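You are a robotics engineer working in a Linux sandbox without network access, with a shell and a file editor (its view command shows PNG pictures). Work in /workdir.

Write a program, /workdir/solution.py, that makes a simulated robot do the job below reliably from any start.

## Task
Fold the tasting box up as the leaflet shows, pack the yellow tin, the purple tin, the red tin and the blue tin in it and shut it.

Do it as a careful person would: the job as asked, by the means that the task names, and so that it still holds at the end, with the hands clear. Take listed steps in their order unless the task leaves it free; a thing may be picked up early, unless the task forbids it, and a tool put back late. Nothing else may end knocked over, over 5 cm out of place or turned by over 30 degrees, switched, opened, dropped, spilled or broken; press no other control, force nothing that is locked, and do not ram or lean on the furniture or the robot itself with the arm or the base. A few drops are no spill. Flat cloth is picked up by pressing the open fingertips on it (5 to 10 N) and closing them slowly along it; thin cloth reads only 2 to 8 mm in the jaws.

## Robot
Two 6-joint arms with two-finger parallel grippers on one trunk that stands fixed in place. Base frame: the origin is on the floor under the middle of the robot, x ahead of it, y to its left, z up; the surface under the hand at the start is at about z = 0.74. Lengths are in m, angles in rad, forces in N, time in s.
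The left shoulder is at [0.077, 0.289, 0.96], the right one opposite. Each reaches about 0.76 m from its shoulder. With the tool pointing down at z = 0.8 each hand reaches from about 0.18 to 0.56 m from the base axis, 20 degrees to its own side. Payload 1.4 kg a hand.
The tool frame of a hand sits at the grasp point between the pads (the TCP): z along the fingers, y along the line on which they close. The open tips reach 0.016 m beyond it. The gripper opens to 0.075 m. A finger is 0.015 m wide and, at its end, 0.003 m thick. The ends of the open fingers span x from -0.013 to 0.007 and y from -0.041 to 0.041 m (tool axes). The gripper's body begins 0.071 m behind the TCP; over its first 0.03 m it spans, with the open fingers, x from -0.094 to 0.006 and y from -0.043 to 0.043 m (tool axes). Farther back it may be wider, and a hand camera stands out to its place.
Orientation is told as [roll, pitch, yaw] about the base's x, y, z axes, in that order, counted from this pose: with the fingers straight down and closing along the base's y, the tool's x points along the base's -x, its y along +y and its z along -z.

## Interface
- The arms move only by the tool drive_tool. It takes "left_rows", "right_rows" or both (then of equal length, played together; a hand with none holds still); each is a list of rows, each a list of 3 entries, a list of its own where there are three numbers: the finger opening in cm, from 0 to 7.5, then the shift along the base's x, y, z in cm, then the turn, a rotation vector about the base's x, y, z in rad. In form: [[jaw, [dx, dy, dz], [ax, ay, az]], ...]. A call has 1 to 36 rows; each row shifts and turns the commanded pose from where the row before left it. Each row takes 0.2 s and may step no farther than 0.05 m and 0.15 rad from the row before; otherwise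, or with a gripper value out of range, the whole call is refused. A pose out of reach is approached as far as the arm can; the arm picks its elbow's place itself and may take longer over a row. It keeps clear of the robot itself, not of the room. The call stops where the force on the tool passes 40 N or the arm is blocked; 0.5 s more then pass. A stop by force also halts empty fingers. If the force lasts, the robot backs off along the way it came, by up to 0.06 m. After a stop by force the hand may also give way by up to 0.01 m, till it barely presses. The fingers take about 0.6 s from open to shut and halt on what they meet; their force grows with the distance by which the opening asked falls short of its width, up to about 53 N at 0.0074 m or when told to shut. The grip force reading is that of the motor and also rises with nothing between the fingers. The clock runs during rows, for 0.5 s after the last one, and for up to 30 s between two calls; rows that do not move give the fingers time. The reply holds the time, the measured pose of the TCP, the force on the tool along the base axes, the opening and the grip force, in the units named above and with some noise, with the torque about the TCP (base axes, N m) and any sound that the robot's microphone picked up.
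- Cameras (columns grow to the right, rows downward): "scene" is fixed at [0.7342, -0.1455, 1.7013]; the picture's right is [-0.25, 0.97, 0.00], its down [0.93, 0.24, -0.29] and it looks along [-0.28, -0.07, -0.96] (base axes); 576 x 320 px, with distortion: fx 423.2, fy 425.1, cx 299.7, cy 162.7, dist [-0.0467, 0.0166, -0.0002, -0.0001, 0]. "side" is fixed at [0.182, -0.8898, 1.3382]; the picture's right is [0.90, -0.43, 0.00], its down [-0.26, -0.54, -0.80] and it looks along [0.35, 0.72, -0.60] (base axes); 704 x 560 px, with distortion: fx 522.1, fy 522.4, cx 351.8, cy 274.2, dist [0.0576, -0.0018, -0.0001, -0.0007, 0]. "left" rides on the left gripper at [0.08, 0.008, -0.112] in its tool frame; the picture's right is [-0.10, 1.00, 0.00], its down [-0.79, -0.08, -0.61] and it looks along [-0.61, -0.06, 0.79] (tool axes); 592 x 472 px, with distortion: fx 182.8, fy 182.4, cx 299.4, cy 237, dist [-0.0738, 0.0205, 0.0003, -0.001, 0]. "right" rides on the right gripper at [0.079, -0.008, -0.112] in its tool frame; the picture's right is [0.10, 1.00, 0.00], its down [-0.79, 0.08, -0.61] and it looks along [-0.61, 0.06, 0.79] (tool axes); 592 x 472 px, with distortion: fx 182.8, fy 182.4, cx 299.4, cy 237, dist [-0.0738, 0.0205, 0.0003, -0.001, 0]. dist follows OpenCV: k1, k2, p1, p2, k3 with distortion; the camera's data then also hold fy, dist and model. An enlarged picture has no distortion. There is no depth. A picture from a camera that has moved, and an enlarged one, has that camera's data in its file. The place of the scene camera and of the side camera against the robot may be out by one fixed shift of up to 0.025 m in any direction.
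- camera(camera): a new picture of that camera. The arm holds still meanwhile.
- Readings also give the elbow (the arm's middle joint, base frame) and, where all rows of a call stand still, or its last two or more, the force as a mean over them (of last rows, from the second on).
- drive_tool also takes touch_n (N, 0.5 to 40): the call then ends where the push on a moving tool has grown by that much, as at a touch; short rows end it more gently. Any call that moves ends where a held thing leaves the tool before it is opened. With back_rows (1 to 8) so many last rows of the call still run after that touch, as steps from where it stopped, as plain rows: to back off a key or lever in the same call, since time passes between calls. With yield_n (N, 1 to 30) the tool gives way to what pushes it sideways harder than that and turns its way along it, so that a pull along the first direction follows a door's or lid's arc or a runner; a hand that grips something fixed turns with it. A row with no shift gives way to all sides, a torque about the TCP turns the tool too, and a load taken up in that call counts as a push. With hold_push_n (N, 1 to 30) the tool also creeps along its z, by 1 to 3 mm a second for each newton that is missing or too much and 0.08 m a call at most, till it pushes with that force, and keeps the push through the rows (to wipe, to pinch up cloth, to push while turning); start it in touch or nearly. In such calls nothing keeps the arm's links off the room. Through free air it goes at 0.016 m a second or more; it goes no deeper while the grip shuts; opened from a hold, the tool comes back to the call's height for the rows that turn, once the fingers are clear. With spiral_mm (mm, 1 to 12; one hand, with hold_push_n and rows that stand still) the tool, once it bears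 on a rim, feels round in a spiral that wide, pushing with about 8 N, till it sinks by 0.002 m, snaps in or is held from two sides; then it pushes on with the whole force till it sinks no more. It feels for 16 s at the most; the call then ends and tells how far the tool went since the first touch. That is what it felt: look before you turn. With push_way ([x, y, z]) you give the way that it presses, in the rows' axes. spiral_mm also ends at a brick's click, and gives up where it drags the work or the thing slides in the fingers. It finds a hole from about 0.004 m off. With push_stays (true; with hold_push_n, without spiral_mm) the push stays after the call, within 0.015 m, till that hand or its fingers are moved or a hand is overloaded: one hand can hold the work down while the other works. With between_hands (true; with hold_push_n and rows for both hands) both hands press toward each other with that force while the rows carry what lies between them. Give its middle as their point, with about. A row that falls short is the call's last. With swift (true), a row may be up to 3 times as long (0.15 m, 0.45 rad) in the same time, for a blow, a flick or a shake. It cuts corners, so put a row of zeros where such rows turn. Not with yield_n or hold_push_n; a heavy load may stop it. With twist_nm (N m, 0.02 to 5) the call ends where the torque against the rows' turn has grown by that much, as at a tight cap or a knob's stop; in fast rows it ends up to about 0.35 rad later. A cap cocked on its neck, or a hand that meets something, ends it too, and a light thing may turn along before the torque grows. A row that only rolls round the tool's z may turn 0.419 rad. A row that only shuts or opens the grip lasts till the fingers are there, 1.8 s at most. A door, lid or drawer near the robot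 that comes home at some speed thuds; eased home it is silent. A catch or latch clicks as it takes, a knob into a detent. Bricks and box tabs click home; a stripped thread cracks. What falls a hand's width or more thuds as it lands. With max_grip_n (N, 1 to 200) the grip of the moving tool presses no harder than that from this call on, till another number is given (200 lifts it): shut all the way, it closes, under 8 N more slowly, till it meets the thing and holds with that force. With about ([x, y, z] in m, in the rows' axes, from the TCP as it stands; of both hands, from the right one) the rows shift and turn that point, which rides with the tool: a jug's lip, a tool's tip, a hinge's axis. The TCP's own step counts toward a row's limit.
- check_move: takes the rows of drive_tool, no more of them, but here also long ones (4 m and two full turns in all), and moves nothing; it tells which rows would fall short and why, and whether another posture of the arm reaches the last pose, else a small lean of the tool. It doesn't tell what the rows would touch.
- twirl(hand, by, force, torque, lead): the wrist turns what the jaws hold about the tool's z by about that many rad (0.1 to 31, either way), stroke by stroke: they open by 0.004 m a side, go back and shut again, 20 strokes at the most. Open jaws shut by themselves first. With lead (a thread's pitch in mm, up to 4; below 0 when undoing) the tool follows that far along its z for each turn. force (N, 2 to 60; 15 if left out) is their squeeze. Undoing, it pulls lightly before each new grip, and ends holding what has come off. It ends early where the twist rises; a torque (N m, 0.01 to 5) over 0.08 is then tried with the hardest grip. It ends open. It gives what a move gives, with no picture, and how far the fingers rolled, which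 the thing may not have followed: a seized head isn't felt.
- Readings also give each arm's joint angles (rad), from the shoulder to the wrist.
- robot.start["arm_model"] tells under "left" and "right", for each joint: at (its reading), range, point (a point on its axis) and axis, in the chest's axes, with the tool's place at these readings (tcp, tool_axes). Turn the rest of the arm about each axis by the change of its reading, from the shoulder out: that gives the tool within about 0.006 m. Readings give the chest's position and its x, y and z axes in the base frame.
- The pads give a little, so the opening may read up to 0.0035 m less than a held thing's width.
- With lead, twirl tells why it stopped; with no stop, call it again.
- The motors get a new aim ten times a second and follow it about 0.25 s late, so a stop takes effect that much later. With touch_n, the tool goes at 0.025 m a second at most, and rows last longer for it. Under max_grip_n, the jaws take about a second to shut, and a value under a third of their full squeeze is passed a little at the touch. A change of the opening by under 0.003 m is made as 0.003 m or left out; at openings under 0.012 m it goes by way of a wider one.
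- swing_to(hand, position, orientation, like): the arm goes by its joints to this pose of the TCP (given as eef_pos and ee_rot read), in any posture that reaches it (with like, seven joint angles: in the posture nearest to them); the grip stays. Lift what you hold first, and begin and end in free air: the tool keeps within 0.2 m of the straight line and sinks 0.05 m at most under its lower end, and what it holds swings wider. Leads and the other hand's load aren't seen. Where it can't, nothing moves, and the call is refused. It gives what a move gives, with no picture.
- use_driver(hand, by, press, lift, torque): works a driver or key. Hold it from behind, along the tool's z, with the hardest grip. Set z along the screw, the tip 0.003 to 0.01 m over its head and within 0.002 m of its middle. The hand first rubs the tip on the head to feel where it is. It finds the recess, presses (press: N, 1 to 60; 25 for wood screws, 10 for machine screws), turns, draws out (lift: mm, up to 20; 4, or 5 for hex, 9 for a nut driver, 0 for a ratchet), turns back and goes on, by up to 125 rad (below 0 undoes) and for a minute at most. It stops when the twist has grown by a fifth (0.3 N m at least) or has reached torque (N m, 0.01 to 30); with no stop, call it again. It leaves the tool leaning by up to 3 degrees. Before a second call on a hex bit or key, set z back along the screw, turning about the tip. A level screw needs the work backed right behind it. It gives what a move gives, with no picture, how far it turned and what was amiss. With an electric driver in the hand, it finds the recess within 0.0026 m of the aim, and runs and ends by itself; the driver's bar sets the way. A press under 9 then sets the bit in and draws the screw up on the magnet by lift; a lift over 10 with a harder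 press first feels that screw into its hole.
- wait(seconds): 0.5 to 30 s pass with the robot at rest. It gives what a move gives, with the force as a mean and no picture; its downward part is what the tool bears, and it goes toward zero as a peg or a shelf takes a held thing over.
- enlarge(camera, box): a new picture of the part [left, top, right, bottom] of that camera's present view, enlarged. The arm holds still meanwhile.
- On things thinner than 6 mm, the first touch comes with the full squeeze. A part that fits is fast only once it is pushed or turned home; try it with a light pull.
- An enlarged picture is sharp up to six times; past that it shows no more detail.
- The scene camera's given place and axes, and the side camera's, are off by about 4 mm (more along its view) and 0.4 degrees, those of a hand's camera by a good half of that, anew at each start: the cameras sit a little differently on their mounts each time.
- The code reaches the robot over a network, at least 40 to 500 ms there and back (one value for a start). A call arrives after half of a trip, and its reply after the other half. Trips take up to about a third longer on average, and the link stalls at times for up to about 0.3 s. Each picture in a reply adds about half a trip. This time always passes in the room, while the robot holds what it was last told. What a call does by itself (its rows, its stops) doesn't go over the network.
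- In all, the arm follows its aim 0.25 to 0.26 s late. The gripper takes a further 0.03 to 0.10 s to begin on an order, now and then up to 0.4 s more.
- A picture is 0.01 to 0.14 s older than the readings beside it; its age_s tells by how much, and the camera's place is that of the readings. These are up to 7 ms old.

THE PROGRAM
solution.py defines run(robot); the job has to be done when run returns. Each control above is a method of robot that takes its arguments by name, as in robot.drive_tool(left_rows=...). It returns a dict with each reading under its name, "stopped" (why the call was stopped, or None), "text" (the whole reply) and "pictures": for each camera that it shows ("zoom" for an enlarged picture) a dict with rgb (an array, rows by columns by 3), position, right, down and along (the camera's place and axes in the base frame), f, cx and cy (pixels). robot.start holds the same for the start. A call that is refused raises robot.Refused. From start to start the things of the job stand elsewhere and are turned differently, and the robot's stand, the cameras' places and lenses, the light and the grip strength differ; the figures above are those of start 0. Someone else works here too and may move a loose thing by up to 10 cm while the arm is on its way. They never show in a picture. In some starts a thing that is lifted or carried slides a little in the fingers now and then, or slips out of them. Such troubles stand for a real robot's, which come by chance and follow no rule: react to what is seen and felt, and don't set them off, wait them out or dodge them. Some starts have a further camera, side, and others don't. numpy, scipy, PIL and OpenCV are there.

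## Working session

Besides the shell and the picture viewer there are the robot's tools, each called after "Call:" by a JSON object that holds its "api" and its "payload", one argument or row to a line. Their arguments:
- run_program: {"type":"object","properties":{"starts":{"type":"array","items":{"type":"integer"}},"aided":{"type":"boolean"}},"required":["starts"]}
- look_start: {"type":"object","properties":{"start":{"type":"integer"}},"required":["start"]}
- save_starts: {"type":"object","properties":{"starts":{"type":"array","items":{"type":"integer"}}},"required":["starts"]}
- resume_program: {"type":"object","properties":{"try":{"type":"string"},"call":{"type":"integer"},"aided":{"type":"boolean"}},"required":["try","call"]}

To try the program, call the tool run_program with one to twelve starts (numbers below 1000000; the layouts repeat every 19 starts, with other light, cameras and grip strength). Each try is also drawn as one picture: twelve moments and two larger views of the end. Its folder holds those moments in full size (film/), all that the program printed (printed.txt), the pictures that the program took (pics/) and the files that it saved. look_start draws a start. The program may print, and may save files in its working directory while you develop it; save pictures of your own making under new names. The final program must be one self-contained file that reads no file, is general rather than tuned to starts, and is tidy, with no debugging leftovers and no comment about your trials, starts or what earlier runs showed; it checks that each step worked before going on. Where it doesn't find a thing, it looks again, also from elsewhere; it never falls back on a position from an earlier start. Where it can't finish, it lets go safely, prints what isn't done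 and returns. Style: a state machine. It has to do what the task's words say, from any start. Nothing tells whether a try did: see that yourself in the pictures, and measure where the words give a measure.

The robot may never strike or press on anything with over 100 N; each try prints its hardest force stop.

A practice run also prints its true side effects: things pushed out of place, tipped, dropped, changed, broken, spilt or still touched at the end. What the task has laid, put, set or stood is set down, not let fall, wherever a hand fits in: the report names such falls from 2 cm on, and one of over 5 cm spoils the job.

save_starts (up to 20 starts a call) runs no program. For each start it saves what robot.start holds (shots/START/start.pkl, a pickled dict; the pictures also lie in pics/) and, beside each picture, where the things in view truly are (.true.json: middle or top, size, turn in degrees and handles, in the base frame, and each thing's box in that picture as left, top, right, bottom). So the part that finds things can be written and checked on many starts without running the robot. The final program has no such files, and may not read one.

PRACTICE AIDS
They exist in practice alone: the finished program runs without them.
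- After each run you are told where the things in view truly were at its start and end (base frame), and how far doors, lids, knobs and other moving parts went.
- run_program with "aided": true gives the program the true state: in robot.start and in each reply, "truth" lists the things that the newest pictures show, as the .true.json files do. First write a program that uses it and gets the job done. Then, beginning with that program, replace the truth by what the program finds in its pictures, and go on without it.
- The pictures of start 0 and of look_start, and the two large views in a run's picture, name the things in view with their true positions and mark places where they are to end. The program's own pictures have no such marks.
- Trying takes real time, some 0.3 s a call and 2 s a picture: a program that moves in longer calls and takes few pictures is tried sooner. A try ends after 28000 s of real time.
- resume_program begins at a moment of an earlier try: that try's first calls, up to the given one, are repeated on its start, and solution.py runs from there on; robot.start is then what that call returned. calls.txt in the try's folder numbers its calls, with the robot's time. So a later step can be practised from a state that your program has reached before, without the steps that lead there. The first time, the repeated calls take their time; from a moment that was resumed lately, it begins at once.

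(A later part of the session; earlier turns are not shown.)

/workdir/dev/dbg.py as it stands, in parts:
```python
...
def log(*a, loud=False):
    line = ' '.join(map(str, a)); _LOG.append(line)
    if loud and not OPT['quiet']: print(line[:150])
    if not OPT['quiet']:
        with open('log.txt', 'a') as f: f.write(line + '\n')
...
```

Call:
{"api": "run_program", "payload": {
  "starts": [1,2,3,16,8,5,6,9,14,17],
  "aided": true
}}

```text
start 1: the program ran to its end; ended at 927 s after 415 calls; force stops 0; side effects: none; picture: runs/066_start1/film.png
truly, at the start (base frame, m): tasting box middle [0.32, -0.215, 0.741], turned 174.0 degrees; tin middle [0.437, 0.036, 0.756], turned 125.0 degrees; tasting box inside top [0.32, -0.217, 0.743], turned 174.0 degrees; tin middle [0.279, 0.09, 0.756], turned 108.0 degrees; tin middle [0.319, 0.164, 0.756], turned -100.0 degrees; tin middle [0.484, 0.142, 0.756], turned -179.0 degrees; tasting box front wall middle [0.332, -0.109, 0.741], turned to -0.0 degrees (shut 90.0, open 0.0); tasting box left side middle [0.426, -0.227, 0.741], turned to -0.0 degrees (shut 90.0, open 0.0); tasting box wall top middle [0.335, -0.081, 0.741], turned to -0.0 degrees (shut 90.0, open 0.0); tasting box left front ear middle [0.438, -0.12, 0.741], turned to -0.0 degrees (shut 90.0, open 0.0); tasting box inner wall middle [0.338, -0.053, 0.741], turned to 0.0 degrees (shut 90.0, open 0.0); tasting box right side middle [0.214, -0.203, 0.741], turned to -0.0 degrees (shut 90.0, open 0.0); tasting box back wall middle [0.309, -0.321, 0.741], turned to -0.0 degrees (shut 90.0, open 0.0); tasting box right front ear middle [0.226, -0.096, 0.741], turned to -0.0 degrees (shut 90.0, open 0.0); tasting box left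 back ear middle [0.414, -0.332, 0.741], turned to 0.0 degrees (shut 90.0, open 0.0); tasting box right back ear middle [0.203, -0.309, 0.741], turned to 0.0 degrees (shut 90.0, open 0.0)
truly, at the end (base frame, m): tasting box middle [0.398, 0.18, 0.741], turned 173.0 degrees; tin middle [0.424, 0.146, 0.759], turned 108.0 degrees; tasting box inside top [0.398, 0.178, 0.743], turned 173.0 degrees; tin middle [0.361, 0.156, 0.759], turned 160.0 degrees; tin middle [0.451, 0.186, 0.759], turned 166.0 degrees; tin middle [0.366, 0.208, 0.759], turned 145.0 degrees; tasting box right front ear middle [0.356, 0.264, 0.767], turned to 89.6 degrees (shut 90.0, open 0.0); tasting box right side middle [0.317, 0.19, 0.767], turned to 89.6 degrees (shut 90.0, open 0.0); tasting box wall top middle [0.408, 0.257, 0.791], turned to 93.5 degrees (shut 90.0, open 0.0); tasting box front wall middle [0.408, 0.261, 0.767], turned to 89.5 degrees (shut 90.0, open 0.0); tasting box inner wall middle [0.407, 0.254, 0.766], turned to 85.7 degrees (shut 90.0, open 0.0); tasting box left front ear middle [0.46, 0.251, 0.767], turned to 89.6 degrees (shut 90.0, open 0.0); tasting box right back ear middle [0.334, 0.106, 0.767], turned to 84.2 degrees (shut 90.0, open 0.0); tasting box left side middle [0.479, 0.169, 0.767], turned to 89.6 degrees (shut 90.0, open 0.0); tasting box right lid wing middle [0.299, 0.016, 0.827], turned to 89.2 degrees (shut 90.0, open 0.0); tasting box back wall middle [0.384, 0.075, 0.75], turned to 20.9 degrees (shut 90.0, open 0.0)
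truly, parts that move: tasting box front wall turns from 90 (shut) to 0 (open) degrees: -0 at the start, -0.1 to 90.5 on the way, 89.5 at the end; tasting box left side turns from 90 (shut) to 0 (open) degrees: -0 at the start, -0 to 155.3 on the way, 89.6 at the end; tasting box wall top turns from 90 (shut) to 0 (open) degrees: -0 at the start, -0.2 to 97.3 on the way, 93.5 at the end; tasting box left front ear turns from 90 (shut) to 0 (open) degrees: -0 at the start, -57.7 to 144.9 on the way, 89.6 at the end; tasting box inner wall turns from 90 (shut) to 0 (open) degrees: 0 at the start, -0.3 to 109.7 on the way, 85.7 at the end; tasting box right side turns from 90 (shut) to 0 (open) degrees: -0 at the start, -0 to 160 on the way, 89.6 at the end; tasting box back wall turns from 90 (shut) to 0 (open) degrees: -0 at the start, -0.2 to 73.1 on the way, 20.9 at the end; tasting box right front ear turns from 90 (shut) to 0 (open) degrees: -0 at the start, -75.4 to 146.6 on the way, 89.6 at the end
TROUBLE front_wall t467 ['front_wall', 'lift_flap']: the inner wall stays flat
TROUBLE wings t726 ['wings', 'fold_wing', 'swing_flap']: the right hand missed the flap
TROUBLE shut t914 ['shut', 'tuck_in', 'see']: the box has moved
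END SHUT t924 real 1199 cpu 61 looks 84

start 2: the program ran to its end; ended at 667 s after 319 calls; force stops 0; side effects: none; picture: runs/066_start2/film.png
truly, at the start (base frame, m): tasting box middle [0.26, -0.112, 0.741], turned 168.0 degrees; tin middle [0.197, 0.199, 0.756], turned 34.0 degrees; tasting box inside top [0.259, -0.114, 0.743], turned 168.0 degrees; tin middle [0.385, 0.149, 0.756], turned 64.0 degrees; tin middle [0.493, 0.134, 0.756], turned -61.0 degrees; tin middle [0.192, 0.298, 0.756], turned -169.0 degrees; tasting box front wall middle [0.282, -0.008, 0.741], turned to -0.0 degrees (shut 90.0, open 0.0); tasting box wall top middle [0.288, 0.02, 0.741], turned to -0.0 degrees (shut 90.0, open 0.0); tasting box right side middle [0.155, -0.09, 0.741], turned to -0.0 degrees (shut 90.0, open 0.0); tasting box right front ear middle [0.178, 0.015, 0.741], turned to -0.0 degrees (shut 90.0, open 0.0); tasting box left side middle [0.364, -0.135, 0.741], turned to -0.0 degrees (shut 90.0, open 0.0); tasting box inner wall middle [0.294, 0.047, 0.741], turned to -0.0 degrees (shut 90.0, open 0.0); tasting box left front ear middle [0.386, -0.03, 0.741], turned to -0.0 degrees (shut 90.0, open 0.0); tasting box back wall middle [0.237, -0.217, 0.741], turned to -0.0 degrees (shut 90.0, open 0.0); tasting box right back ear middle [0.133, -0.194, 0.741], turned to 0.0 degrees (shut 90.0, open 0.0); tasting box left back ear middle [0.341, -0.239, 0.741], turned to 0.0 degrees (shut 90.0, open 0.0)
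truly, at the end (base frame, m): tasting box middle [0.331, -0.099, 0.742], turned 172.0 degrees; tin middle [0.197, 0.199, 0.756], turned 34.0 degrees; tasting box inside top [0.33, -0.1, 0.743], turned 172.0 degrees; tin middle [0.296, 0.202, 0.756], turned 66.0 degrees; tin middle [0.493, 0.134, 0.756], turned -61.0 degrees; tin middle [0.192, 0.298, 0.756], turned -169.0 degrees; tasting box lid flap middle [0.286, -0.4, 0.742], turned to 0.0 degrees (shut 90.0, open 0.0); tasting box lid middle [0.3, -0.305, 0.742], turned to -0.0 degrees (shut 90.0, open 0.0); tasting box left lid wing middle [0.395, -0.322, 0.742], turned to 0.0 degrees (shut 90.0, open 0.0); tasting box right lid wing middle [0.204, -0.294, 0.742], turned to 0.0 degrees (shut 90.0, open 0.0); tasting box back wall middle [0.315, -0.204, 0.742], turned to 0.0 degrees (shut 90.0, open 0.0); tasting box left back ear middle [0.372, -0.186, 0.767], turned to 84.6 degrees (shut 90.0, open 0.0); tasting box right back ear middle [0.266, -0.171, 0.766], turned to 83.4 degrees (shut 90.0, open 0.0); tasting box right front ear middle [0.291, -0.013, 0.767], turned to 89.6 degrees (shut 90.0, open 0.0); tasting box wall top middle [0.342, -0.021, 0.791], turned to 92.3 degrees (shut 90.0, open 0.0); tasting box front wall middle [0.343, -0.018, 0.767], turned to 89.4 degrees (shut 90.0, open 0.0)
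truly, parts that move: tasting box front wall turns from 90 (shut) to 0 (open) degrees: -0 at the start, -0.1 to 90.4 on the way, 89.4 at the end; tasting box wall top turns from 90 (shut) to 0 (open) degrees: -0 at the start, -0 to 97.1 on the way, 92.3 at the end; tasting box right side turns from 90 (shut) to 0 (open) degrees: -0 at the start, -0 to 159.8 on the way, 90 at the end; tasting box right front ear turns from 90 (shut) to 0 (open) degrees: -0 at the start, -74.7 to 146.2 on the way, 89.6 at the end; tasting box left side turns from 90 (shut) to 0 (open) degrees: -0 at the start, -0 to 146.4 on the way, 89.5 at the end; tasting box inner wall turns from 90 (shut) to 0 (open) degrees: -0 at the start, -0.3 to 109.5 on the way, 86.9 at the end; tasting box left front ear turns from 90 (shut) to 0 (open) degrees: -0 at the start, -24.1 to 141.4 on the way, 89.6 at the end; tasting box back wall turns from 90 (shut) to 0 (open) degrees: -0 at the start, -0.1 to 0.1 on the way, 0 at the end
TROUBLE front_ears t388 ['fold_ear', 'go', 'go']: the left hand fell short
TROUBLE pack t627 ['pack', 'carry', 'pick']: the yellow tin could not be gripped
TROUBLE pack t659 ['pack', 'carry', 'pick']: the yellow tin could not be gripped
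END PACK t666 real 748 cpu 46 looks 71

start 3: the program ran to its end; ended at 800 s after 322 calls; force stops 0; side effects: none; picture: runs/066_start3/film.png
truly, at the start (base frame, m): tasting box middle [0.309, -0.119, 0.741], turned -153.0 degrees; tin middle [0.437, 0.159, 0.756], turned -172.0 degrees; tasting box inside top [0.31, -0.121, 0.743], turned -153.0 degrees; tin middle [0.352, 0.241, 0.756], turned -99.0 degrees; tin middle [0.224, 0.164, 0.756], turned -91.0 degrees; tin middle [0.228, 0.276, 0.756], turned -106.0 degrees; tasting box front wall middle [0.261, -0.024, 0.741], turned to -0.0 degrees (shut 90.0, open 0.0); tasting box wall top middle [0.248, 0.001, 0.741], turned to -0.0 degrees (shut 90.0, open 0.0); tasting box right front ear middle [0.165, -0.071, 0.741], turned to -0.0 degrees (shut 90.0, open 0.0); tasting box right side middle [0.214, -0.167, 0.741], turned to -0.0 degrees (shut 90.0, open 0.0); tasting box inner wall middle [0.235, 0.026, 0.741], turned to 0.0 degrees (shut 90.0, open 0.0); tasting box left front ear middle [0.355, 0.025, 0.741], turned to -0.0 degrees (shut 90.0, open 0.0); tasting box left side middle [0.404, -0.071, 0.741], turned to -0.0 degrees (shut 90.0, open 0.0); tasting box back wall middle [0.357, -0.214, 0.741], turned to -0.0 degrees (shut 90.0, open 0.0); tasting box right back ear middle [0.262, -0.262, 0.741], turned to 0.0 degrees (shut 90.0, open 0.0); tasting box left back ear middle [0.452, -0.166, 0.741], turned to 0.0 degrees (shut 90.0, open 0.0)
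truly, at the end (base frame, m): tasting box middle [0.371, 0.067, 0.741], turned 172.0 degrees; tin middle [0.397, 0.032, 0.759], turned 161.0 degrees; tasting box inside top [0.371, 0.065, 0.743], turned 172.0 degrees; tin middle [0.335, 0.038, 0.759], turned -82.0 degrees; tin middle [0.407, 0.09, 0.759], turned 124.0 degrees; tasting box wall top middle [0.382, 0.145, 0.791], turned to 94.8 degrees (shut 90.0, open 0.0); tasting box front wall middle [0.382, 0.148, 0.767], turned to 89.5 degrees (shut 90.0, open 0.0); tasting box inner wall middle [0.381, 0.141, 0.766], turned to 84.4 degrees (shut 90.0, open 0.0); tasting box lid flap middle [0.381, 0.136, 0.764], turned to 84.8 degrees (shut 90.0, open 0.0); tasting box right side middle [0.29, 0.078, 0.767], turned to 89.8 degrees (shut 90.0, open 0.0); tasting box right lid wing middle [0.293, 0.073, 0.769], turned to 87.9 degrees (shut 90.0, open 0.0); tasting box left front ear middle [0.434, 0.137, 0.767], turned to 89.6 degrees (shut 90.0, open 0.0); tasting box lid middle [0.37, 0.06, 0.788], turned to 94.9 degrees (shut 90.0, open 0.0); tasting box right back ear middle [0.307, -0.003, 0.767], turned to 89.4 degrees (shut 90.0, open 0.0); tasting box left lid wing middle [0.446, 0.051, 0.769], turned to 90.9 degrees (shut 90.0, open 0.0); tasting box left side middle [0.452, 0.055, 0.767], turned to 89.8 degrees (shut 90.0, open 0.0)
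truly, parts that move: tasting box front wall turns from 90 (shut) to 0 (open) degrees: -0 at the start, -0.1 to 90.6 on the way, 89.5 at the end; tasting box wall top turns from 90 (shut) to 0 (open) degrees: -0 at the start, -0.6 to 97.1 on the way, 94.8 at the end; tasting box right front ear turns from 90 (shut) to 0 (open) degrees: -0 at the start, -74.5 to 146.3 on the way, 89.6 at the end; tasting box right side turns from 90 (shut) to 0 (open) degrees: -0 at the start, -0 to 159.7 on the way, 89.8 at the end; tasting box inner wall turns from 90 (shut) to 0 (open) degrees: 0 at the start, -0.4 to 109.7 on the way, 84.4 at the end; tasting box left front ear turns from 90 (shut) to 0 (open) degrees: -0 at the start, -58 to 146.1 on the way, 89.6 at the end; tasting box left side turns from 90 (shut) to 0 (open) degrees: -0 at the start, -0 to 155.4 on the way, 89.8 at the end; tasting box back wall turns from 90 (shut) to 0 (open) degrees: -0 at the start, -0.3 to 90.5 on the way, 87.6 at the end
The box is folded, packed and shut.
END DONE t800 real 1036 cpu 49 looks 62

start 16: the program ran to its end; ended at 927 s after 403 calls; force stops 0; side effects: none; picture: runs/066_start16/film.png
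truly, at the start (base frame, m): tasting box middle [0.265, 0.007, 0.741], turned -165.0 degrees; tin middle [0.43, 0.084, 0.756], turned -1.0 degrees; tasting box inside top [0.266, 0.006, 0.743], turned -165.0 degrees; tin middle [0.203, 0.244, 0.756], turned -67.0 degrees; tin middle [0.445, 0.335, 0.756], turned 142.0 degrees; tin middle [0.411, 0.244, 0.756], turned -55.0 degrees; tasting box lid flap middle [0.346, -0.287, 0.741], turned to 0.0 degrees (shut 90.0, open 0.0); tasting box right lid wing middle [0.229, -0.222, 0.741], turned to 0.0 degrees (shut 90.0, open 0.0); tasting box lid middle [0.321, -0.194, 0.741], turned to 0.0 degrees (shut 90.0, open 0.0); tasting box inner wall middle [0.222, 0.165, 0.741], turned to 0.0 degrees (shut 90.0, open 0.0); tasting box left lid wing middle [0.414, -0.171, 0.741], turned to 0.0 degrees (shut 90.0, open 0.0); tasting box wall top middle [0.23, 0.138, 0.741], turned to -0.0 degrees (shut 90.0, open 0.0); tasting box left front ear middle [0.34, 0.139, 0.741], turned to -0.0 degrees (shut 90.0, open 0.0); tasting box front wall middle [0.237, 0.11, 0.741], turned to -0.0 degrees (shut 90.0, open 0.0); tasting box right back ear middle [0.191, -0.123, 0.741], turned to 0.0 degrees (shut 90.0, open 0.0); tasting box back wall middle [0.294, -0.096, 0.741], turned to -0.0 degrees (shut 90.0, open 0.0)
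truly, at the end (base frame, m): tasting box middle [0.405, 0.125, 0.742], turned 175.0 degrees; tin middle [0.435, 0.092, 0.759], turned -16.0 degrees; tasting box inside top [0.405, 0.124, 0.743], turned 175.0 degrees; tin middle [0.37, 0.097, 0.759], turned -82.0 degrees; tin middle [0.439, 0.149, 0.759], turned 25.0 degrees; tin middle [0.375, 0.155, 0.759], turned -114.0 degrees; tasting box right front ear middle [0.36, 0.208, 0.767], turned to 89.6 degrees (shut 90.0, open 0.0); tasting box wall top middle [0.412, 0.203, 0.791], turned to 94.9 degrees (shut 90.0, open 0.0); tasting box front wall middle [0.412, 0.207, 0.767], turned to 89.5 degrees (shut 90.0, open 0.0); tasting box right side middle [0.324, 0.132, 0.767], turned to 89.8 degrees (shut 90.0, open 0.0); tasting box inner wall middle [0.412, 0.2, 0.766], turned to 84.3 degrees (shut 90.0, open 0.0); tasting box left front ear middle [0.464, 0.199, 0.767], turned to 89.6 degrees (shut 90.0, open 0.0); tasting box right back ear middle [0.345, 0.05, 0.767], turned to 86.3 degrees (shut 90.0, open 0.0); tasting box right lid wing middle [0.317, -0.004, 0.856], turned to 89.0 degrees (shut 90.0, open 0.0); tasting box left side middle [0.487, 0.118, 0.767], turned to 89.8 degrees (shut 90.0, open 0.0); tasting box back wall middle [0.397, 0.026, 0.759], turned to 42.7 degrees (shut 90.0, open 0.0)
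truly, parts that move: tasting box lid flap turns from 90 (shut) to 0 (open) degrees: 0 at the start, -12.9 to 100.8 on the way, 52.4 at the end; tasting box right lid wing turns from 90 (shut) to 0 (open) degrees: 0 at the start, 0 to 153.3 on the way, 89 at the end; tasting box lid turns from 90 (shut) to 0 (open) degrees: 0 at the start, 0 to 48.2 on the way, 30.5 at the end; tasting box inner wall turns from 90 (shut) to 0 (open) degrees: 0 at the start, 0 to 110.3 on the way, 84.3 at the end; tasting box left lid wing turns from 90 (shut) to 0 (open) degrees: 0 at the start, 0 to 144.6 on the way, 82.2 at the end; tasting box wall top turns from 90 (shut) to 0 (open) degrees: -0 at the start, -0 to 97.1 on the way, 94.9 at the end; tasting box left front ear turns from 90 (shut) to 0 (open) degrees: -0 at the start, -58.4 to 145.4 on the way, 89.6 at the end; tasting box front wall turns from 90 (shut) to 0 (open) degrees: -0 at the start, -0.1 to 90.6 on the way, 89.5 at the end
TROUBLE right_side t224 ['right_side', 'side']: the right side does not stay up
TROUBLE front_ears t490 ['ears', 'fold_ear', 'swing_flap']: the left hand missed the flap
TROUBLE shut t914 ['shut', 'tuck_in', 'see']: the box has moved
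END SHUT t924 real 1146 cpu 71 looks 79

start 8: the program ran to its end; ended at 812 s after 367 calls; force stops 1, the hardest at 40 N; side effects: none; picture: runs/066_start8/film.png
truly, at the start (base frame, m): tasting box middle [0.496, -0.223, 0.741], turned 164.0 degrees; tin middle [0.383, 0.092, 0.756], turned -69.0 degrees; tasting box inside top [0.496, -0.224, 0.743], turned 164.0 degrees; tin middle [0.372, 0.196, 0.756], turned -14.0 degrees; tin middle [0.468, 0.054, 0.756], turned -77.0 degrees; tin middle [0.576, 0.051, 0.756], turned 11.0 degrees; tasting box right front ear middle [0.423, -0.09, 0.741], turned to -0.0 degrees (shut 90.0, open 0.0); tasting box right side middle [0.393, -0.194, 0.741], turned to -0.0 degrees (shut 90.0, open 0.0); tasting box right back ear middle [0.365, -0.296, 0.741], turned to 0.0 degrees (shut 90.0, open 0.0); tasting box front wall middle [0.525, -0.12, 0.741], turned to -0.0 degrees (shut 90.0, open 0.0); tasting box wall top middle [0.533, -0.092, 0.741], turned to -0.0 degrees (shut 90.0, open 0.0); tasting box inner wall middle [0.54, -0.065, 0.741], turned to 0.0 degrees (shut 90.0, open 0.0); tasting box back wall middle [0.467, -0.325, 0.741], turned to -0.0 degrees (shut 90.0, open 0.0); tasting box right lid wing middle [0.346, -0.4, 0.741], turned to 0.0 degrees (shut 90.0, open 0.0); tasting box left front ear middle [0.628, -0.148, 0.741], turned to -0.0 degrees (shut 90.0, open 0.0); tasting box left side middle [0.599, -0.251, 0.741], turned to -0.0 degrees (shut 90.0, open 0.0)
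truly, at the end (base frame, m): tasting box middle [0.392, 0.099, 0.741], turned 172.0 degrees; tin middle [0.42, 0.062, 0.759], turned -81.0 degrees; tasting box inside top [0.392, 0.097, 0.743], turned 172.0 degrees; tin middle [0.355, 0.071, 0.759], turned 25.0 degrees; tin middle [0.428, 0.124, 0.759], turned -176.0 degrees; tin middle [0.364, 0.133, 0.759], turned 70.0 degrees; tasting box right front ear middle [0.351, 0.184, 0.767], turned to 89.6 degrees (shut 90.0, open 0.0); tasting box wall top middle [0.403, 0.177, 0.791], turned to 94.6 degrees (shut 90.0, open 0.0); tasting box front wall middle [0.403, 0.18, 0.767], turned to 89.5 degrees (shut 90.0, open 0.0); tasting box inner wall middle [0.402, 0.173, 0.766], turned to 84.6 degrees (shut 90.0, open 0.0); tasting box lid flap middle [0.402, 0.169, 0.764], turned to 84.8 degrees (shut 90.0, open 0.0); tasting box right side middle [0.311, 0.11, 0.767], turned to 89.8 degrees (shut 90.0, open 0.0); tasting box right lid wing middle [0.314, 0.105, 0.769], turned to 87.9 degrees (shut 90.0, open 0.0); tasting box left front ear middle [0.455, 0.17, 0.767], turned to 89.6 degrees (shut 90.0, open 0.0); tasting box lid middle [0.391, 0.092, 0.788], turned to 94.9 degrees (shut 90.0, open 0.0); tasting box right back ear middle [0.328, 0.029, 0.767], turned to 89.4 degrees (shut 90.0, open 0.0)
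truly, parts that move: tasting box right front ear turns from 90 (shut) to 0 (open) degrees: -0 at the start, -76 to 146.6 on the way, 89.6 at the end; tasting box right side turns from 90 (shut) to 0 (open) degrees: -0 at the start, -0 to 160.2 on the way, 89.8 at the end; tasting box right back ear turns from 90 (shut) to 0 (open) degrees: 0 at the start, -76 to 146.2 on the way, 89.4 at the end; tasting box front wall turns from 90 (shut) to 0 (open) degrees: -0 at the start, -0.1 to 90.6 on the way, 89.5 at the end; tasting box wall top turns from 90 (shut) to 0 (open) degrees: -0 at the start, -0 to 97.1 on the way, 94.6 at the end; tasting box inner wall turns from 90 (shut) to 0 (open) degrees: 0 at the start, -0.2 to 109.7 on the way, 84.6 at the end; tasting box back wall turns from 90 (shut) to 0 (open) degrees: -0 at the start, -0.1 to 90.5 on the way, 87.6 at the end; tasting box right lid wing turns from 90 (shut) to 0 (open) degrees: 0 at the start, 0 to 153 on the way, 87.9 at the end
TROUBLE front_wall t392 ['make_room', 'drag', 'go']: stopped in row 6 (left hand): the force on the tool passed its limit at 40 N (the readings are fr
The box is folded, packed and shut.
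END DONE t812 real 1030 cpu 53 looks 69

start 5: the program ran to its end; ended at 826 s after 334 calls; force stops 0; side effects: none; picture: runs/066_start5/film.png
truly, at the start (base frame, m): tasting box middle [0.287, -0.148, 0.741], turned -161.0 degrees; tin middle [0.266, 0.261, 0.756], turned 94.0 degrees; tasting box inside top [0.287, -0.15, 0.743], turned -161.0 degrees; tin middle [0.338, 0.161, 0.756], turned -172.0 degrees; tin middle [0.351, 0.291, 0.756], turned -144.0 degrees; tin middle [0.393, 0.063, 0.756], turned 39.0 degrees; tasting box front wall middle [0.252, -0.047, 0.741], turned to -0.0 degrees (shut 90.0, open 0.0); tasting box wall top middle [0.243, -0.02, 0.741], turned to -0.0 degrees (shut 90.0, open 0.0); tasting box inner wall middle [0.234, 0.006, 0.741], turned to 0.0 degrees (shut 90.0, open 0.0); tasting box left front ear middle [0.352, -0.012, 0.741], turned to -0.0 degrees (shut 90.0, open 0.0); tasting box right front ear middle [0.151, -0.081, 0.741], turned to -0.0 degrees (shut 90.0, open 0.0); tasting box left side middle [0.388, -0.113, 0.741], turned to -0.0 degrees (shut 90.0, open 0.0); tasting box right side middle [0.186, -0.183, 0.741], turned to -0.0 degrees (shut 90.0, open 0.0); tasting box back wall middle [0.322, -0.249, 0.741], turned to -0.0 degrees (shut 90.0, open 0.0); tasting box left back ear middle [0.422, -0.214, 0.741], turned to 0.0 degrees (shut 90.0, open 0.0); tasting box right back ear middle [0.221, -0.283, 0.741], turned to 0.0 degrees (shut 90.0, open 0.0)
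truly, at the end (base frame, m): tasting box middle [0.393, 0.086, 0.741], turned 173.0 degrees; tin middle [0.421, 0.048, 0.759], turned 116.0 degrees; tasting box inside top [0.393, 0.084, 0.743], turned 173.0 degrees; tin middle [0.359, 0.057, 0.759], turned -139.0 degrees; tin middle [0.43, 0.113, 0.759], turned 58.0 degrees; tin middle [0.364, 0.116, 0.759], turned 17.0 degrees; tasting box right front ear middle [0.351, 0.171, 0.767], turned to 89.6 degrees (shut 90.0, open 0.0); tasting box wall top middle [0.403, 0.164, 0.791], turned to 94.7 degrees (shut 90.0, open 0.0); tasting box front wall middle [0.403, 0.167, 0.767], turned to 89.5 degrees (shut 90.0, open 0.0); tasting box inner wall middle [0.403, 0.16, 0.766], turned to 84.5 degrees (shut 90.0, open 0.0); tasting box lid flap middle [0.402, 0.156, 0.764], turned to 84.8 degrees (shut 90.0, open 0.0); tasting box right side middle [0.312, 0.097, 0.767], turned to 89.8 degrees (shut 90.0, open 0.0); tasting box right lid wing middle [0.315, 0.091, 0.769], turned to 88.1 degrees (shut 90.0, open 0.0); tasting box left front ear middle [0.455, 0.157, 0.767], turned to 89.6 degrees (shut 90.0, open 0.0); tasting box lid middle [0.392, 0.079, 0.788], turned to 94.9 degrees (shut 90.0, open 0.0); tasting box right back ear middle [0.33, 0.015, 0.767], turned to 89.4 degrees (shut 90.0, open 0.0)
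truly, parts that move: tasting box front wall turns from 90 (shut) to 0 (open) degrees: -0 at the start, -0.1 to 90.6 on the way, 89.5 at the end; tasting box wall top turns from 90 (shut) to 0 (open) degrees: -0 at the start, -0 to 94.9 on the way, 94.7 at the end; tasting box inner wall turns from 90 (shut) to 0 (open) degrees: 0 at the start, -0.1 to 109.7 on the way, 84.5 at the end; tasting box left front ear turns from 90 (shut) to 0 (open) degrees: -0 at the start, -31.9 to 146.7 on the way, 89.6 at the end; tasting box right front ear turns from 90 (shut) to 0 (open) degrees: -0 at the start, -75.3 to 146.5 on the way, 89.6 at the end; tasting box left side turns from 90 (shut) to 0 (open) degrees: -0 at the start, -0 to 147.9 on the way, 89.8 at the end; tasting box right side turns from 90 (shut) to 0 (open) degrees: -0 at the start, -0 to 160 on the way, 89.8 at the end; tasting box back wall turns from 90 (shut) to 0 (open) degrees: -0 at the start, -0.2 to 90.5 on the way, 87.6 at the end
TROUBLE pack t542 ['carry', 'go', 'go']: stopped in row 6 (left hand): the held thing left the tool; the commanded pose is now the measured one
The box is folded, packed and shut.
END DONE t826 real 1041 cpu 47 looks 66

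start 6: the program ran to its end; ended at 773 s after 329 calls; force stops 0; side effects: none; picture: runs/066_start6/film.png
truly, at the start (base frame, m): tasting box middle [0.491, -0.192, 0.741], turned 174.0 degrees; tin middle [0.417, 0.178, 0.756], turned -164.0 degrees; tasting box inside top [0.491, -0.194, 0.743], turned 174.0 degrees; tin middle [0.601, 0.094, 0.756], turned -10.0 degrees; tin middle [0.538, 0.246, 0.756], turned -106.0 degrees; tin middle [0.446, 0.102, 0.756], turned -104.0 degrees; tasting box right front ear middle [0.396, -0.075, 0.741], turned to -0.0 degrees (shut 90.0, open 0.0); tasting box right side middle [0.385, -0.181, 0.741], turned to -0.0 degrees (shut 90.0, open 0.0); tasting box front wall middle [0.502, -0.086, 0.741], turned to -0.0 degrees (shut 90.0, open 0.0); tasting box right back ear middle [0.374, -0.287, 0.741], turned to 0.0 degrees (shut 90.0, open 0.0); tasting box wall top middle [0.505, -0.058, 0.741], turned to -0.0 degrees (shut 90.0, open 0.0); tasting box inner wall middle [0.508, -0.03, 0.741], turned to 0.0 degrees (shut 90.0, open 0.0); tasting box back wall middle [0.48, -0.299, 0.741], turned to -0.0 degrees (shut 90.0, open 0.0); tasting box left front ear middle [0.608, -0.096, 0.741], turned to -0.0 degrees (shut 90.0, open 0.0); tasting box right lid wing middle [0.374, -0.393, 0.741], turned to 0.0 degrees (shut 90.0, open 0.0); tasting box left side middle [0.597, -0.203, 0.741], turned to -0.0 degrees (shut 90.0, open 0.0)
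truly, at the end (base frame, m): tasting box middle [0.401, 0.092, 0.741], turned 173.0 degrees; tin middle [0.429, 0.06, 0.759], turned 177.0 degrees; tasting box inside top [0.401, 0.091, 0.743], turned 173.0 degrees; tin middle [0.367, 0.066, 0.759], turned -141.0 degrees; tin middle [0.439, 0.118, 0.759], turned 138.0 degrees; tin middle [0.374, 0.126, 0.759], turned -135.0 degrees; tasting box right front ear middle [0.359, 0.177, 0.767], turned to 89.6 degrees (shut 90.0, open 0.0); tasting box wall top middle [0.411, 0.17, 0.791], turned to 94.4 degrees (shut 90.0, open 0.0); tasting box front wall middle [0.412, 0.174, 0.767], turned to 89.5 degrees (shut 90.0, open 0.0); tasting box inner wall middle [0.411, 0.167, 0.766], turned to 84.8 degrees (shut 90.0, open 0.0); tasting box lid flap middle [0.41, 0.162, 0.764], turned to 84.8 degrees (shut 90.0, open 0.0); tasting box right side middle [0.32, 0.103, 0.767], turned to 89.8 degrees (shut 90.0, open 0.0); tasting box right lid wing middle [0.324, 0.098, 0.769], turned to 88.3 degrees (shut 90.0, open 0.0); tasting box left front ear middle [0.463, 0.163, 0.767], turned to 89.6 degrees (shut 90.0, open 0.0); tasting box lid middle [0.4, 0.085, 0.788], turned to 94.9 degrees (shut 90.0, open 0.0); tasting box right back ear middle [0.338, 0.021, 0.767], turned to 89.4 degrees (shut 90.0, open 0.0)
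truly, parts that move: tasting box right front ear turns from 90 (shut) to 0 (open) degrees: -0 at the start, -77.1 to 146.4 on the way, 89.6 at the end; tasting box right side turns from 90 (shut) to 0 (open) degrees: -0 at the start, -0 to 160.5 on the way, 89.8 at the end; tasting box front wall turns from 90 (shut) to 0 (open) degrees: -0 at the start, -0.1 to 90.6 on the way, 89.5 at the end; tasting box right back ear turns from 90 (shut) to 0 (open) degrees: 0 at the start, -77 to 146.3 on the way, 89.4 at the end; tasting box wall top turns from 90 (shut) to 0 (open) degrees: -0 at the start, -0.1 to 97 on the way, 94.4 at the end; tasting box inner wall turns from 90 (shut) to 0 (open) degrees: 0 at the start, -0.1 to 110.4 on the way, 84.8 at the end; tasting box back wall turns from 90 (shut) to 0 (open) degrees: -0 at the start, -0.1 to 90.5 on the way, 87.6 at the end; tasting box left front ear turns from 90 (shut) to 0 (open) degrees: -0 at the start, -26 to 147.1 on the way, 89.6 at the end
The box is folded, packed and shut.
END DONE t773 real 999 cpu 49 looks 64

start 9: the program ran to its end; ended at 863 s after 327 calls; force stops 0; side effects: none; picture: runs/066_start9/film.png
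truly, at the start (base frame, m): tasting box middle [0.397, -0.226, 0.741], turned -172.0 degrees; tin middle [0.258, 0.032, 0.756], turned -129.0 degrees; tasting box inside top [0.397, -0.228, 0.743], turned -172.0 degrees; tin middle [0.343, 0.039, 0.756], turned 63.0 degrees; tin middle [0.519, 0.003, 0.756], turned -89.0 degrees; tin middle [0.436, 0.039, 0.756], turned -77.0 degrees; tasting box right side middle [0.291, -0.241, 0.741], turned to -0.0 degrees (shut 90.0, open 0.0); tasting box inner wall middle [0.374, -0.065, 0.741], turned to 0.0 degrees (shut 90.0, open 0.0); tasting box right front ear middle [0.277, -0.135, 0.741], turned to -0.0 degrees (shut 90.0, open 0.0); tasting box right back ear middle [0.306, -0.346, 0.741], turned to 0.0 degrees (shut 90.0, open 0.0); tasting box front wall middle [0.382, -0.121, 0.741], turned to -0.0 degrees (shut 90.0, open 0.0); tasting box back wall middle [0.412, -0.332, 0.741], turned to -0.0 degrees (shut 90.0, open 0.0); tasting box wall top middle [0.378, -0.093, 0.741], turned to -0.0 degrees (shut 90.0, open 0.0); tasting box left side middle [0.503, -0.212, 0.741], turned to -0.0 degrees (shut 90.0, open 0.0); tasting box left front ear middle [0.488, -0.105, 0.741], turned to -0.0 degrees (shut 90.0, open 0.0); tasting box left back ear middle [0.517, -0.317, 0.741], turned to 0.0 degrees (shut 90.0, open 0.0)
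truly, at the end (base frame, m): tasting box middle [0.4, 0.104, 0.741], turned 172.0 degrees; tin middle [0.427, 0.065, 0.759], turned -102.0 degrees; tasting box inside top [0.4, 0.102, 0.743], turned 172.0 degrees; tin middle [0.363, 0.077, 0.759], turned 114.0 degrees; tin middle [0.439, 0.124, 0.759], turned -146.0 degrees; tin middle [0.374, 0.136, 0.759], turned -108.0 degrees; tasting box right front ear middle [0.359, 0.188, 0.767], turned to 89.6 degrees (shut 90.0, open 0.0); tasting box wall top middle [0.411, 0.182, 0.791], turned to 94.7 degrees (shut 90.0, open 0.0); tasting box front wall middle [0.411, 0.185, 0.767], turned to 89.5 degrees (shut 90.0, open 0.0); tasting box inner wall middle [0.41, 0.178, 0.766], turned to 84.5 degrees (shut 90.0, open 0.0); tasting box lid flap middle [0.409, 0.173, 0.764], turned to 84.8 degrees (shut 90.0, open 0.0); tasting box right side middle [0.319, 0.115, 0.767], turned to 89.9 degrees (shut 90.0, open 0.0); tasting box right lid wing middle [0.323, 0.109, 0.769], turned to 88.8 degrees (shut 90.0, open 0.0); tasting box left front ear middle [0.462, 0.174, 0.767], turned to 89.6 degrees (shut 90.0, open 0.0); tasting box lid middle [0.399, 0.097, 0.788], turned to 94.9 degrees (shut 90.0, open 0.0); tasting box right back ear middle [0.336, 0.033, 0.767], turned to 89.5 degrees (shut 90.0, open 0.0)
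truly, parts that move: tasting box right side turns from 90 (shut) to 0 (open) degrees: -0 at the start, -0 to 159.9 on the way, 89.9 at the end; tasting box inner wall turns from 90 (shut) to 0 (open) degrees: 0 at the start, 0 to 107.6 on the way, 84.5 at the end; tasting box right front ear turns from 90 (shut) to 0 (open) degrees: -0 at the start, -75 to 146.5 on the way, 89.6 at the end; tasting box right back ear turns from 90 (shut) to 0 (open) degrees: 0 at the start, -75 to 146.4 on the way, 89.5 at the end; tasting box front wall turns from 90 (shut) to 0 (open) degrees: -0 at the start, -0.1 to 90.6 on the way, 89.5 at the end; tasting box back wall turns from 90 (shut) to 0 (open) degrees: -0 at the start, -0 to 90.5 on the way, 87.6 at the end; tasting box wall top turns from 90 (shut) to 0 (open) degrees: -0 at the start, -0.1 to 97.2 on the way, 94.7 at the end; tasting box left side turns from 90 (shut) to 0 (open) degrees: -0 at the start, -0 to 147.4 on the way, 89.8 at the end
The box is folded, packed and shut.
END DONE t863 real 1047 cpu 49 looks 65

start 14: the program ran to its end; ended at 742 s after 304 calls; force stops 0; side effects: none; picture: runs/066_start14/film.png
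truly, at the start (base frame, m): tasting box middle [0.311, -0.061, 0.741], turned 169.0 degrees; tin middle [0.237, 0.182, 0.756], turned 109.0 degrees; tasting box inside top [0.311, -0.063, 0.743], turned 169.0 degrees; tin middle [0.337, 0.193, 0.756], turned 121.0 degrees; tin middle [0.447, 0.299, 0.756], turned 118.0 degrees; tin middle [0.488, 0.197, 0.756], turned 111.0 degrees; tasting box right side middle [0.207, -0.04, 0.741], turned to -0.0 degrees (shut 90.0, open 0.0); tasting box back wall middle [0.29, -0.166, 0.741], turned to -0.0 degrees (shut 90.0, open 0.0); tasting box right back ear middle [0.186, -0.144, 0.741], turned to 0.0 degrees (shut 90.0, open 0.0); tasting box front wall middle [0.332, 0.044, 0.741], turned to -0.0 degrees (shut 90.0, open 0.0); tasting box right front ear middle [0.228, 0.065, 0.741], turned to -0.0 degrees (shut 90.0, open 0.0); tasting box wall top middle [0.338, 0.071, 0.741], turned to -0.0 degrees (shut 90.0, open 0.0); tasting box left side middle [0.416, -0.082, 0.741], turned to -0.0 degrees (shut 90.0, open 0.0); tasting box inner wall middle [0.343, 0.099, 0.741], turned to 0.0 degrees (shut 90.0, open 0.0); tasting box left back ear middle [0.395, -0.186, 0.741], turned to 0.0 degrees (shut 90.0, open 0.0); tasting box left front ear middle [0.437, 0.023, 0.741], turned to -0.0 degrees (shut 90.0, open 0.0)
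truly, at the end (base frame, m): tasting box middle [0.389, 0.111, 0.741], turned 172.0 degrees; tin middle [0.413, 0.075, 0.759], turned -14.0 degrees; tasting box inside top [0.389, 0.11, 0.743], turned 172.0 degrees; tin middle [0.355, 0.084, 0.759], turned 145.0 degrees; tin middle [0.425, 0.136, 0.759], turned -9.0 degrees; tin middle [0.361, 0.141, 0.759], turned 72.0 degrees; tasting box right front ear middle [0.349, 0.197, 0.767], turned to 89.6 degrees (shut 90.0, open 0.0); tasting box wall top middle [0.401, 0.189, 0.791], turned to 94.8 degrees (shut 90.0, open 0.0); tasting box front wall middle [0.401, 0.192, 0.767], turned to 89.5 degrees (shut 90.0, open 0.0); tasting box inner wall middle [0.4, 0.185, 0.766], turned to 84.4 degrees (shut 90.0, open 0.0); tasting box lid flap middle [0.399, 0.181, 0.764], turned to 84.8 degrees (shut 90.0, open 0.0); tasting box right side middle [0.309, 0.123, 0.767], turned to 89.8 degrees (shut 90.0, open 0.0); tasting box right lid wing middle [0.312, 0.118, 0.769], turned to 88.8 degrees (shut 90.0, open 0.0); tasting box lid middle [0.388, 0.104, 0.788], turned to 94.9 degrees (shut 90.0, open 0.0); tasting box left front ear middle [0.452, 0.181, 0.767], turned to 89.6 degrees (shut 90.0, open 0.0); tasting box right back ear middle [0.325, 0.042, 0.767], turned to 89.4 degrees (shut 90.0, open 0.0)
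truly, parts that move: tasting box right side turns from 90 (shut) to 0 (open) degrees: -0 at the start, -0 to 159 on the way, 89.8 at the end; tasting box back wall turns from 90 (shut) to 0 (open) degrees: -0 at the start, -0.1 to 90.5 on the way, 87.6 at the end; tasting box right back ear turns from 90 (shut) to 0 (open) degrees: 0 at the start, -71.4 to 146 on the way, 89.4 at the end; tasting box front wall turns from 90 (shut) to 0 (open) degrees: -0 at the start, -0.1 to 90.6 on the way, 89.5 at the end; tasting box right front ear turns from 90 (shut) to 0 (open) degrees: -0 at the start, -71.5 to 146.6 on the way, 89.6 at the end; tasting box wall top turns from 90 (shut) to 0 (open) degrees: -0 at the start, -0 to 97.1 on the way, 94.8 at the end; tasting box left side turns from 90 (shut) to 0 (open) degrees: -0 at the start, -0 to 153.7 on the way, 89.8 at the end; tasting box inner wall turns from 90 (shut) to 0 (open) degrees: 0 at the start, -0.2 to 111.6 on the way, 84.4 at the end
The box is folded, packed and shut.
END DONE t742 real 972 cpu 46 looks 58

start 17: the program ran to its end; ended at 976 s after 364 calls; force stops 0; side effects: none; picture: runs/066_start17/film.png
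truly, at the start (base frame, m): tasting box middle [0.492, -0.183, 0.741], turned 142.0 degrees; tin middle [0.415, 0.279, 0.756], turned -156.0 degrees; tasting box inside top [0.491, -0.185, 0.743], turned 142.0 degrees; tin middle [0.391, 0.051, 0.756], turned 122.0 degrees; tin middle [0.49, 0.13, 0.756], turned 127.0 degrees; tin middle [0.596, 0.098, 0.756], turned 50.0 degrees; tasting box right back ear middle [0.343, -0.202, 0.741], turned to 0.0 degrees (shut 90.0, open 0.0); tasting box right side middle [0.407, -0.118, 0.741], turned to -0.0 degrees (shut 90.0, open 0.0); tasting box right lid wing middle [0.286, -0.292, 0.741], turned to 0.0 degrees (shut 90.0, open 0.0); tasting box back wall middle [0.427, -0.268, 0.741], turned to -0.0 degrees (shut 90.0, open 0.0); tasting box right front ear middle [0.473, -0.033, 0.741], turned to -0.0 degrees (shut 90.0, open 0.0); tasting box lid middle [0.365, -0.348, 0.741], turned to 0.0 degrees (shut 90.0, open 0.0); tasting box front wall middle [0.557, -0.099, 0.741], turned to -0.0 degrees (shut 90.0, open 0.0); tasting box lid flap middle [0.305, -0.425, 0.741], turned to 0.0 degrees (shut 90.0, open 0.0); tasting box left back ear middle [0.511, -0.333, 0.741], turned to 0.0 degrees (shut 90.0, open 0.0); tasting box wall top middle [0.574, -0.076, 0.741], turned to -0.0 degrees (shut 90.0, open 0.0)
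truly, at the end (base frame, m): tasting box middle [0.401, 0.089, 0.742], turned 172.0 degrees; tin middle [0.427, 0.056, 0.759], turned 164.0 degrees; tasting box inside top [0.401, 0.088, 0.743], turned 172.0 degrees; tin middle [0.367, 0.064, 0.759], turned 172.0 degrees; tin middle [0.438, 0.116, 0.759], turned -168.0 degrees; tin middle [0.372, 0.121, 0.759], turned -51.0 degrees; tasting box right front ear middle [0.359, 0.174, 0.767], turned to 89.6 degrees (shut 90.0, open 0.0); tasting box wall top middle [0.411, 0.167, 0.791], turned to 94.9 degrees (shut 90.0, open 0.0); tasting box front wall middle [0.412, 0.171, 0.767], turned to 89.5 degrees (shut 90.0, open 0.0); tasting box inner wall middle [0.411, 0.164, 0.766], turned to 84.3 degrees (shut 90.0, open 0.0); tasting box lid flap middle [0.41, 0.159, 0.764], turned to 84.8 degrees (shut 90.0, open 0.0); tasting box right side middle [0.32, 0.1, 0.767], turned to 89.9 degrees (shut 90.0, open 0.0); tasting box right lid wing middle [0.324, 0.095, 0.769], turned to 89.0 degrees (shut 90.0, open 0.0); tasting box left front ear middle [0.463, 0.16, 0.767], turned to 89.6 degrees (shut 90.0, open 0.0); tasting box lid middle [0.4, 0.082, 0.788], turned to 94.9 degrees (shut 90.0, open 0.0); tasting box right back ear middle [0.337, 0.019, 0.767], turned to 89.4 degrees (shut 90.0, open 0.0)
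truly, parts that move: tasting box right back ear turns from 90 (shut) to 0 (open) degrees: 0 at the start, -75.7 to 146.4 on the way, 89.4 at the end; tasting box right side turns from 90 (shut) to 0 (open) degrees: -0 at the start, -0 to 160.2 on the way, 89.9 at the end; tasting box right lid wing turns from 90 (shut) to 0 (open) degrees: 0 at the start, 0 to 154.5 on the way, 89 at the end; tasting box back wall turns from 90 (shut) to 0 (open) degrees: -0 at the start, -0.2 to 90.5 on the way, 87.6 at the end; tasting box right front ear turns from 90 (shut) to 0 (open) degrees: -0 at the start, -75.7 to 145.8 on the way, 89.6 at the end; tasting box lid turns from 90 (shut) to 0 (open) degrees: 0 at the start, 0 to 94.9 on the way, 94.9 at the end; tasting box front wall turns from 90 (shut) to 0 (open) degrees: -0 at the start, -0.1 to 90.6 on the way, 89.5 at the end; tasting box lid flap turns from 90 (shut) to 0 (open) degrees: 0 at the start, -14.2 to 100.6 on the way, 84.8 at the end
The box is folded, packed and shut.
END DONE t976 real 1209 cpu 53 looks 67
```

```bash
cd /workdir; cat > dev/ctx.sh <<'E'
# ctx.sh run pattern before [after]
grep -m${5:-1} -B$3 -A${4:-0} "$2" runs/$1/log.txt | sed 's/ P 0,0,0//g; s/ F [-0-9,]*//g' | cut -c1-175
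E
for s in 1 16; do sh dev/ctx.sh 066_start$s "TROUBLE shut" 19; echo; done
```

```text
 888 raise_back L g0.0/43 at 90,2,13 P -9,-0,-25 off 14,1,-34 R g0.0/43 at -103,5,42 P 4,0,1 off 6,5,15
 890 raise_back L g0.0/43 at 89,2,13 P -10,-0,-25 off 14,1,-34 R g0.0/43 at -89,-1,51 P 6,0,0 off 8,-1,14
 891 raise_back L g0.0/43 at 85,-1,12 P -12,-0,-25 off 9,-2,-35 R g0.0/43 at -72,-1,57 P 7,0,0 off 13,-1,18
 895 raise_back L g0.0/43 at 85,-1,11 P -12,-0,-25 off 9,-2,-36 R g0.0/44 at -72,-1,57 P 7,0,0 off 13,-1,18
 896 raise_back L g0.0/43 at 85,-1,11 P -7,-0,-25 off 10,-2,-36 R g0.0/43 at -95,-3,45 P 2,0,0 off 5,-3,8
 898 raise_back L g0.0/43 at 87,-1,11 P -5,-0,-25 off 11,-3,-36 R g0.0/44 at -119,-3,34 off 1,-3,4
 899 raise_back R g0.0/43 at -159,-0,45 off 1,-0,0
== bring_lid_over t898.7
 900 bring_lid_over R g69.8/0 at -146,0,76 off 1,0,1
 902 bring_lid_over L g0.0/42 at 88,-1,11 P -3,-0,-25 off 13,-2,-36 R g69.8/0 at -100,-0,66 off -1,-0,2
 903 bring_lid_over L g0.0/43 at 88,-0,11 P -5,-0,-25 off 13,-2,-36 R g69.8/0 at -93,2,68 P 2,0,0 off -0,2,0
 905 bring_lid_over L g0.0/44 at 87,0,10 P -7,-0,-25 off 12,-1,-37 R g69.8/0 at -80,1,76 P 4,0,0 off 3,1,5
 906 bring_lid_over L g0.0/44 at 87,-1,10 P -9,-0,-25 off 11,-2,-37 R g69.8/0 at -60,2,80 P 6,0,-0 off 10,2,10
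 908 bring_lid_over L g0.0/43 at 87,-0,10 P -10,-0,-25 off 11,-2,-37 R g69.8/0 at -43,0,82 P 7,0,-1 off 17,0,16
 909 bring_lid_over L g0.0/43 at 87,-0,10 P -10,-0,-25 off 11,-2,-37 R g69.8/0 at -29,-3,80 P 7,0,-2 off 25,-3,21
 911 bring_lid_over L g0.0/43 at 90,-1,9 P -1,-0,-25 off 15,-2,-38 R g69.8/0 at -60,2,57 P 2,0,-2 off -2,2,-3
== tuck_in t911.0
 914 tuck_in L g60.5/0 at 135,-0,103 off 2,-0,-3
  look81 l q0.64 0.408 0.166 81 err 12 -3 -1 bw=86~1/48 l=69~1/31
TROUBLE shut t914 ['shut', 'tuck_in', 'see']: the box has moved

 887 raise_back L g0.0/46 at 72,2,38 P -9,-0,-25 off -2,1,-9 R g0.0/46 at -104,1,29 P 4,0,1 off 5,1,2
 888 raise_back L g0.0/46 at 67,3,36 P -10,-0,-25 off -6,2,-11 R g0.0/46 at -91,1,40 P 5,0,0 off 6,1,3
 890 raise_back L g0.0/46 at 62,4,34 P -12,-0,-25 off -11,3,-13 R g0.0/46 at -75,2,49 P 7,0,0 off 10,2,10
 894 raise_back L g0.0/46 at 62,4,34 P -12,-0,-25 off -11,3,-13 R g0.0/46 at -75,2,49 P 7,0,0 off 10,2,10
 896 raise_back L g0.0/46 at 64,3,34 P -7,-0,-25 off -9,2,-13 R g0.0/46 at -95,-0,38 P 2,0,0 off 5,-0,1
 897 raise_back L g0.0/46 at 65,3,34 P -5,-0,-25 off -8,2,-13 R g0.0/47 at -119,1,29 off 1,1,-1
 898 raise_back R g0.0/46 at -159,0,42 off 1,0,-3
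== bring_lid_over t897.9
 899 bring_lid_over R g69.9/0 at -147,-2,75 off 0,-2,-0
 902 bring_lid_over L g0.0/46 at 65,3,34 P -3,-0,-25 off -8,2,-13 R g69.9/0 at -100,0,66 off -2,0,2
 903 bring_lid_over L g0.0/46 at 65,3,34 P -5,-0,-25 off -8,2,-13 R g69.9/0 at -92,1,68 P 2,0,0 off 0,1,-1
 904 bring_lid_over L g0.0/46 at 65,3,34 P -7,-0,-25 off -8,2,-13 R g69.9/0 at -79,2,72 P 4,0,0 off 4,2,1
 906 bring_lid_over L g0.0/46 at 63,4,34 P -9,-0,-25 off -10,3,-13 R g69.9/0 at -59,2,79 P 6,0,-0 off 10,2,9
 907 bring_lid_over L g0.0/46 at 63,4,34 P -10,-0,-25 off -11,3,-13 R g69.9/0 at -41,2,78 P 7,0,-1 off 18,2,13
 909 bring_lid_over L g0.0/46 at 63,4,34 P -10,-0,-25 off -10,3,-13 R g69.9/0 at -39,1,83 P 7,0,-2 off 15,1,23
 911 bring_lid_over L g0.0/46 at 66,3,34 P -1,0,-25 off -8,2,-13 R g69.9/1 at -44,-2,79 P 2,0,-2 off 14,-2,18
== tuck_in t910.7
 914 tuck_in L g60.3/0 at 132,1,104 off -1,1,-2
  look76 l q0.74 0.411 0.124 85 err 6 1 0 l=69~2/38 rbe=84~0/90 lbe=85~0/90
TROUBLE shut t914 ['shut', 'tuck_in', 'see']: the box has moved
```

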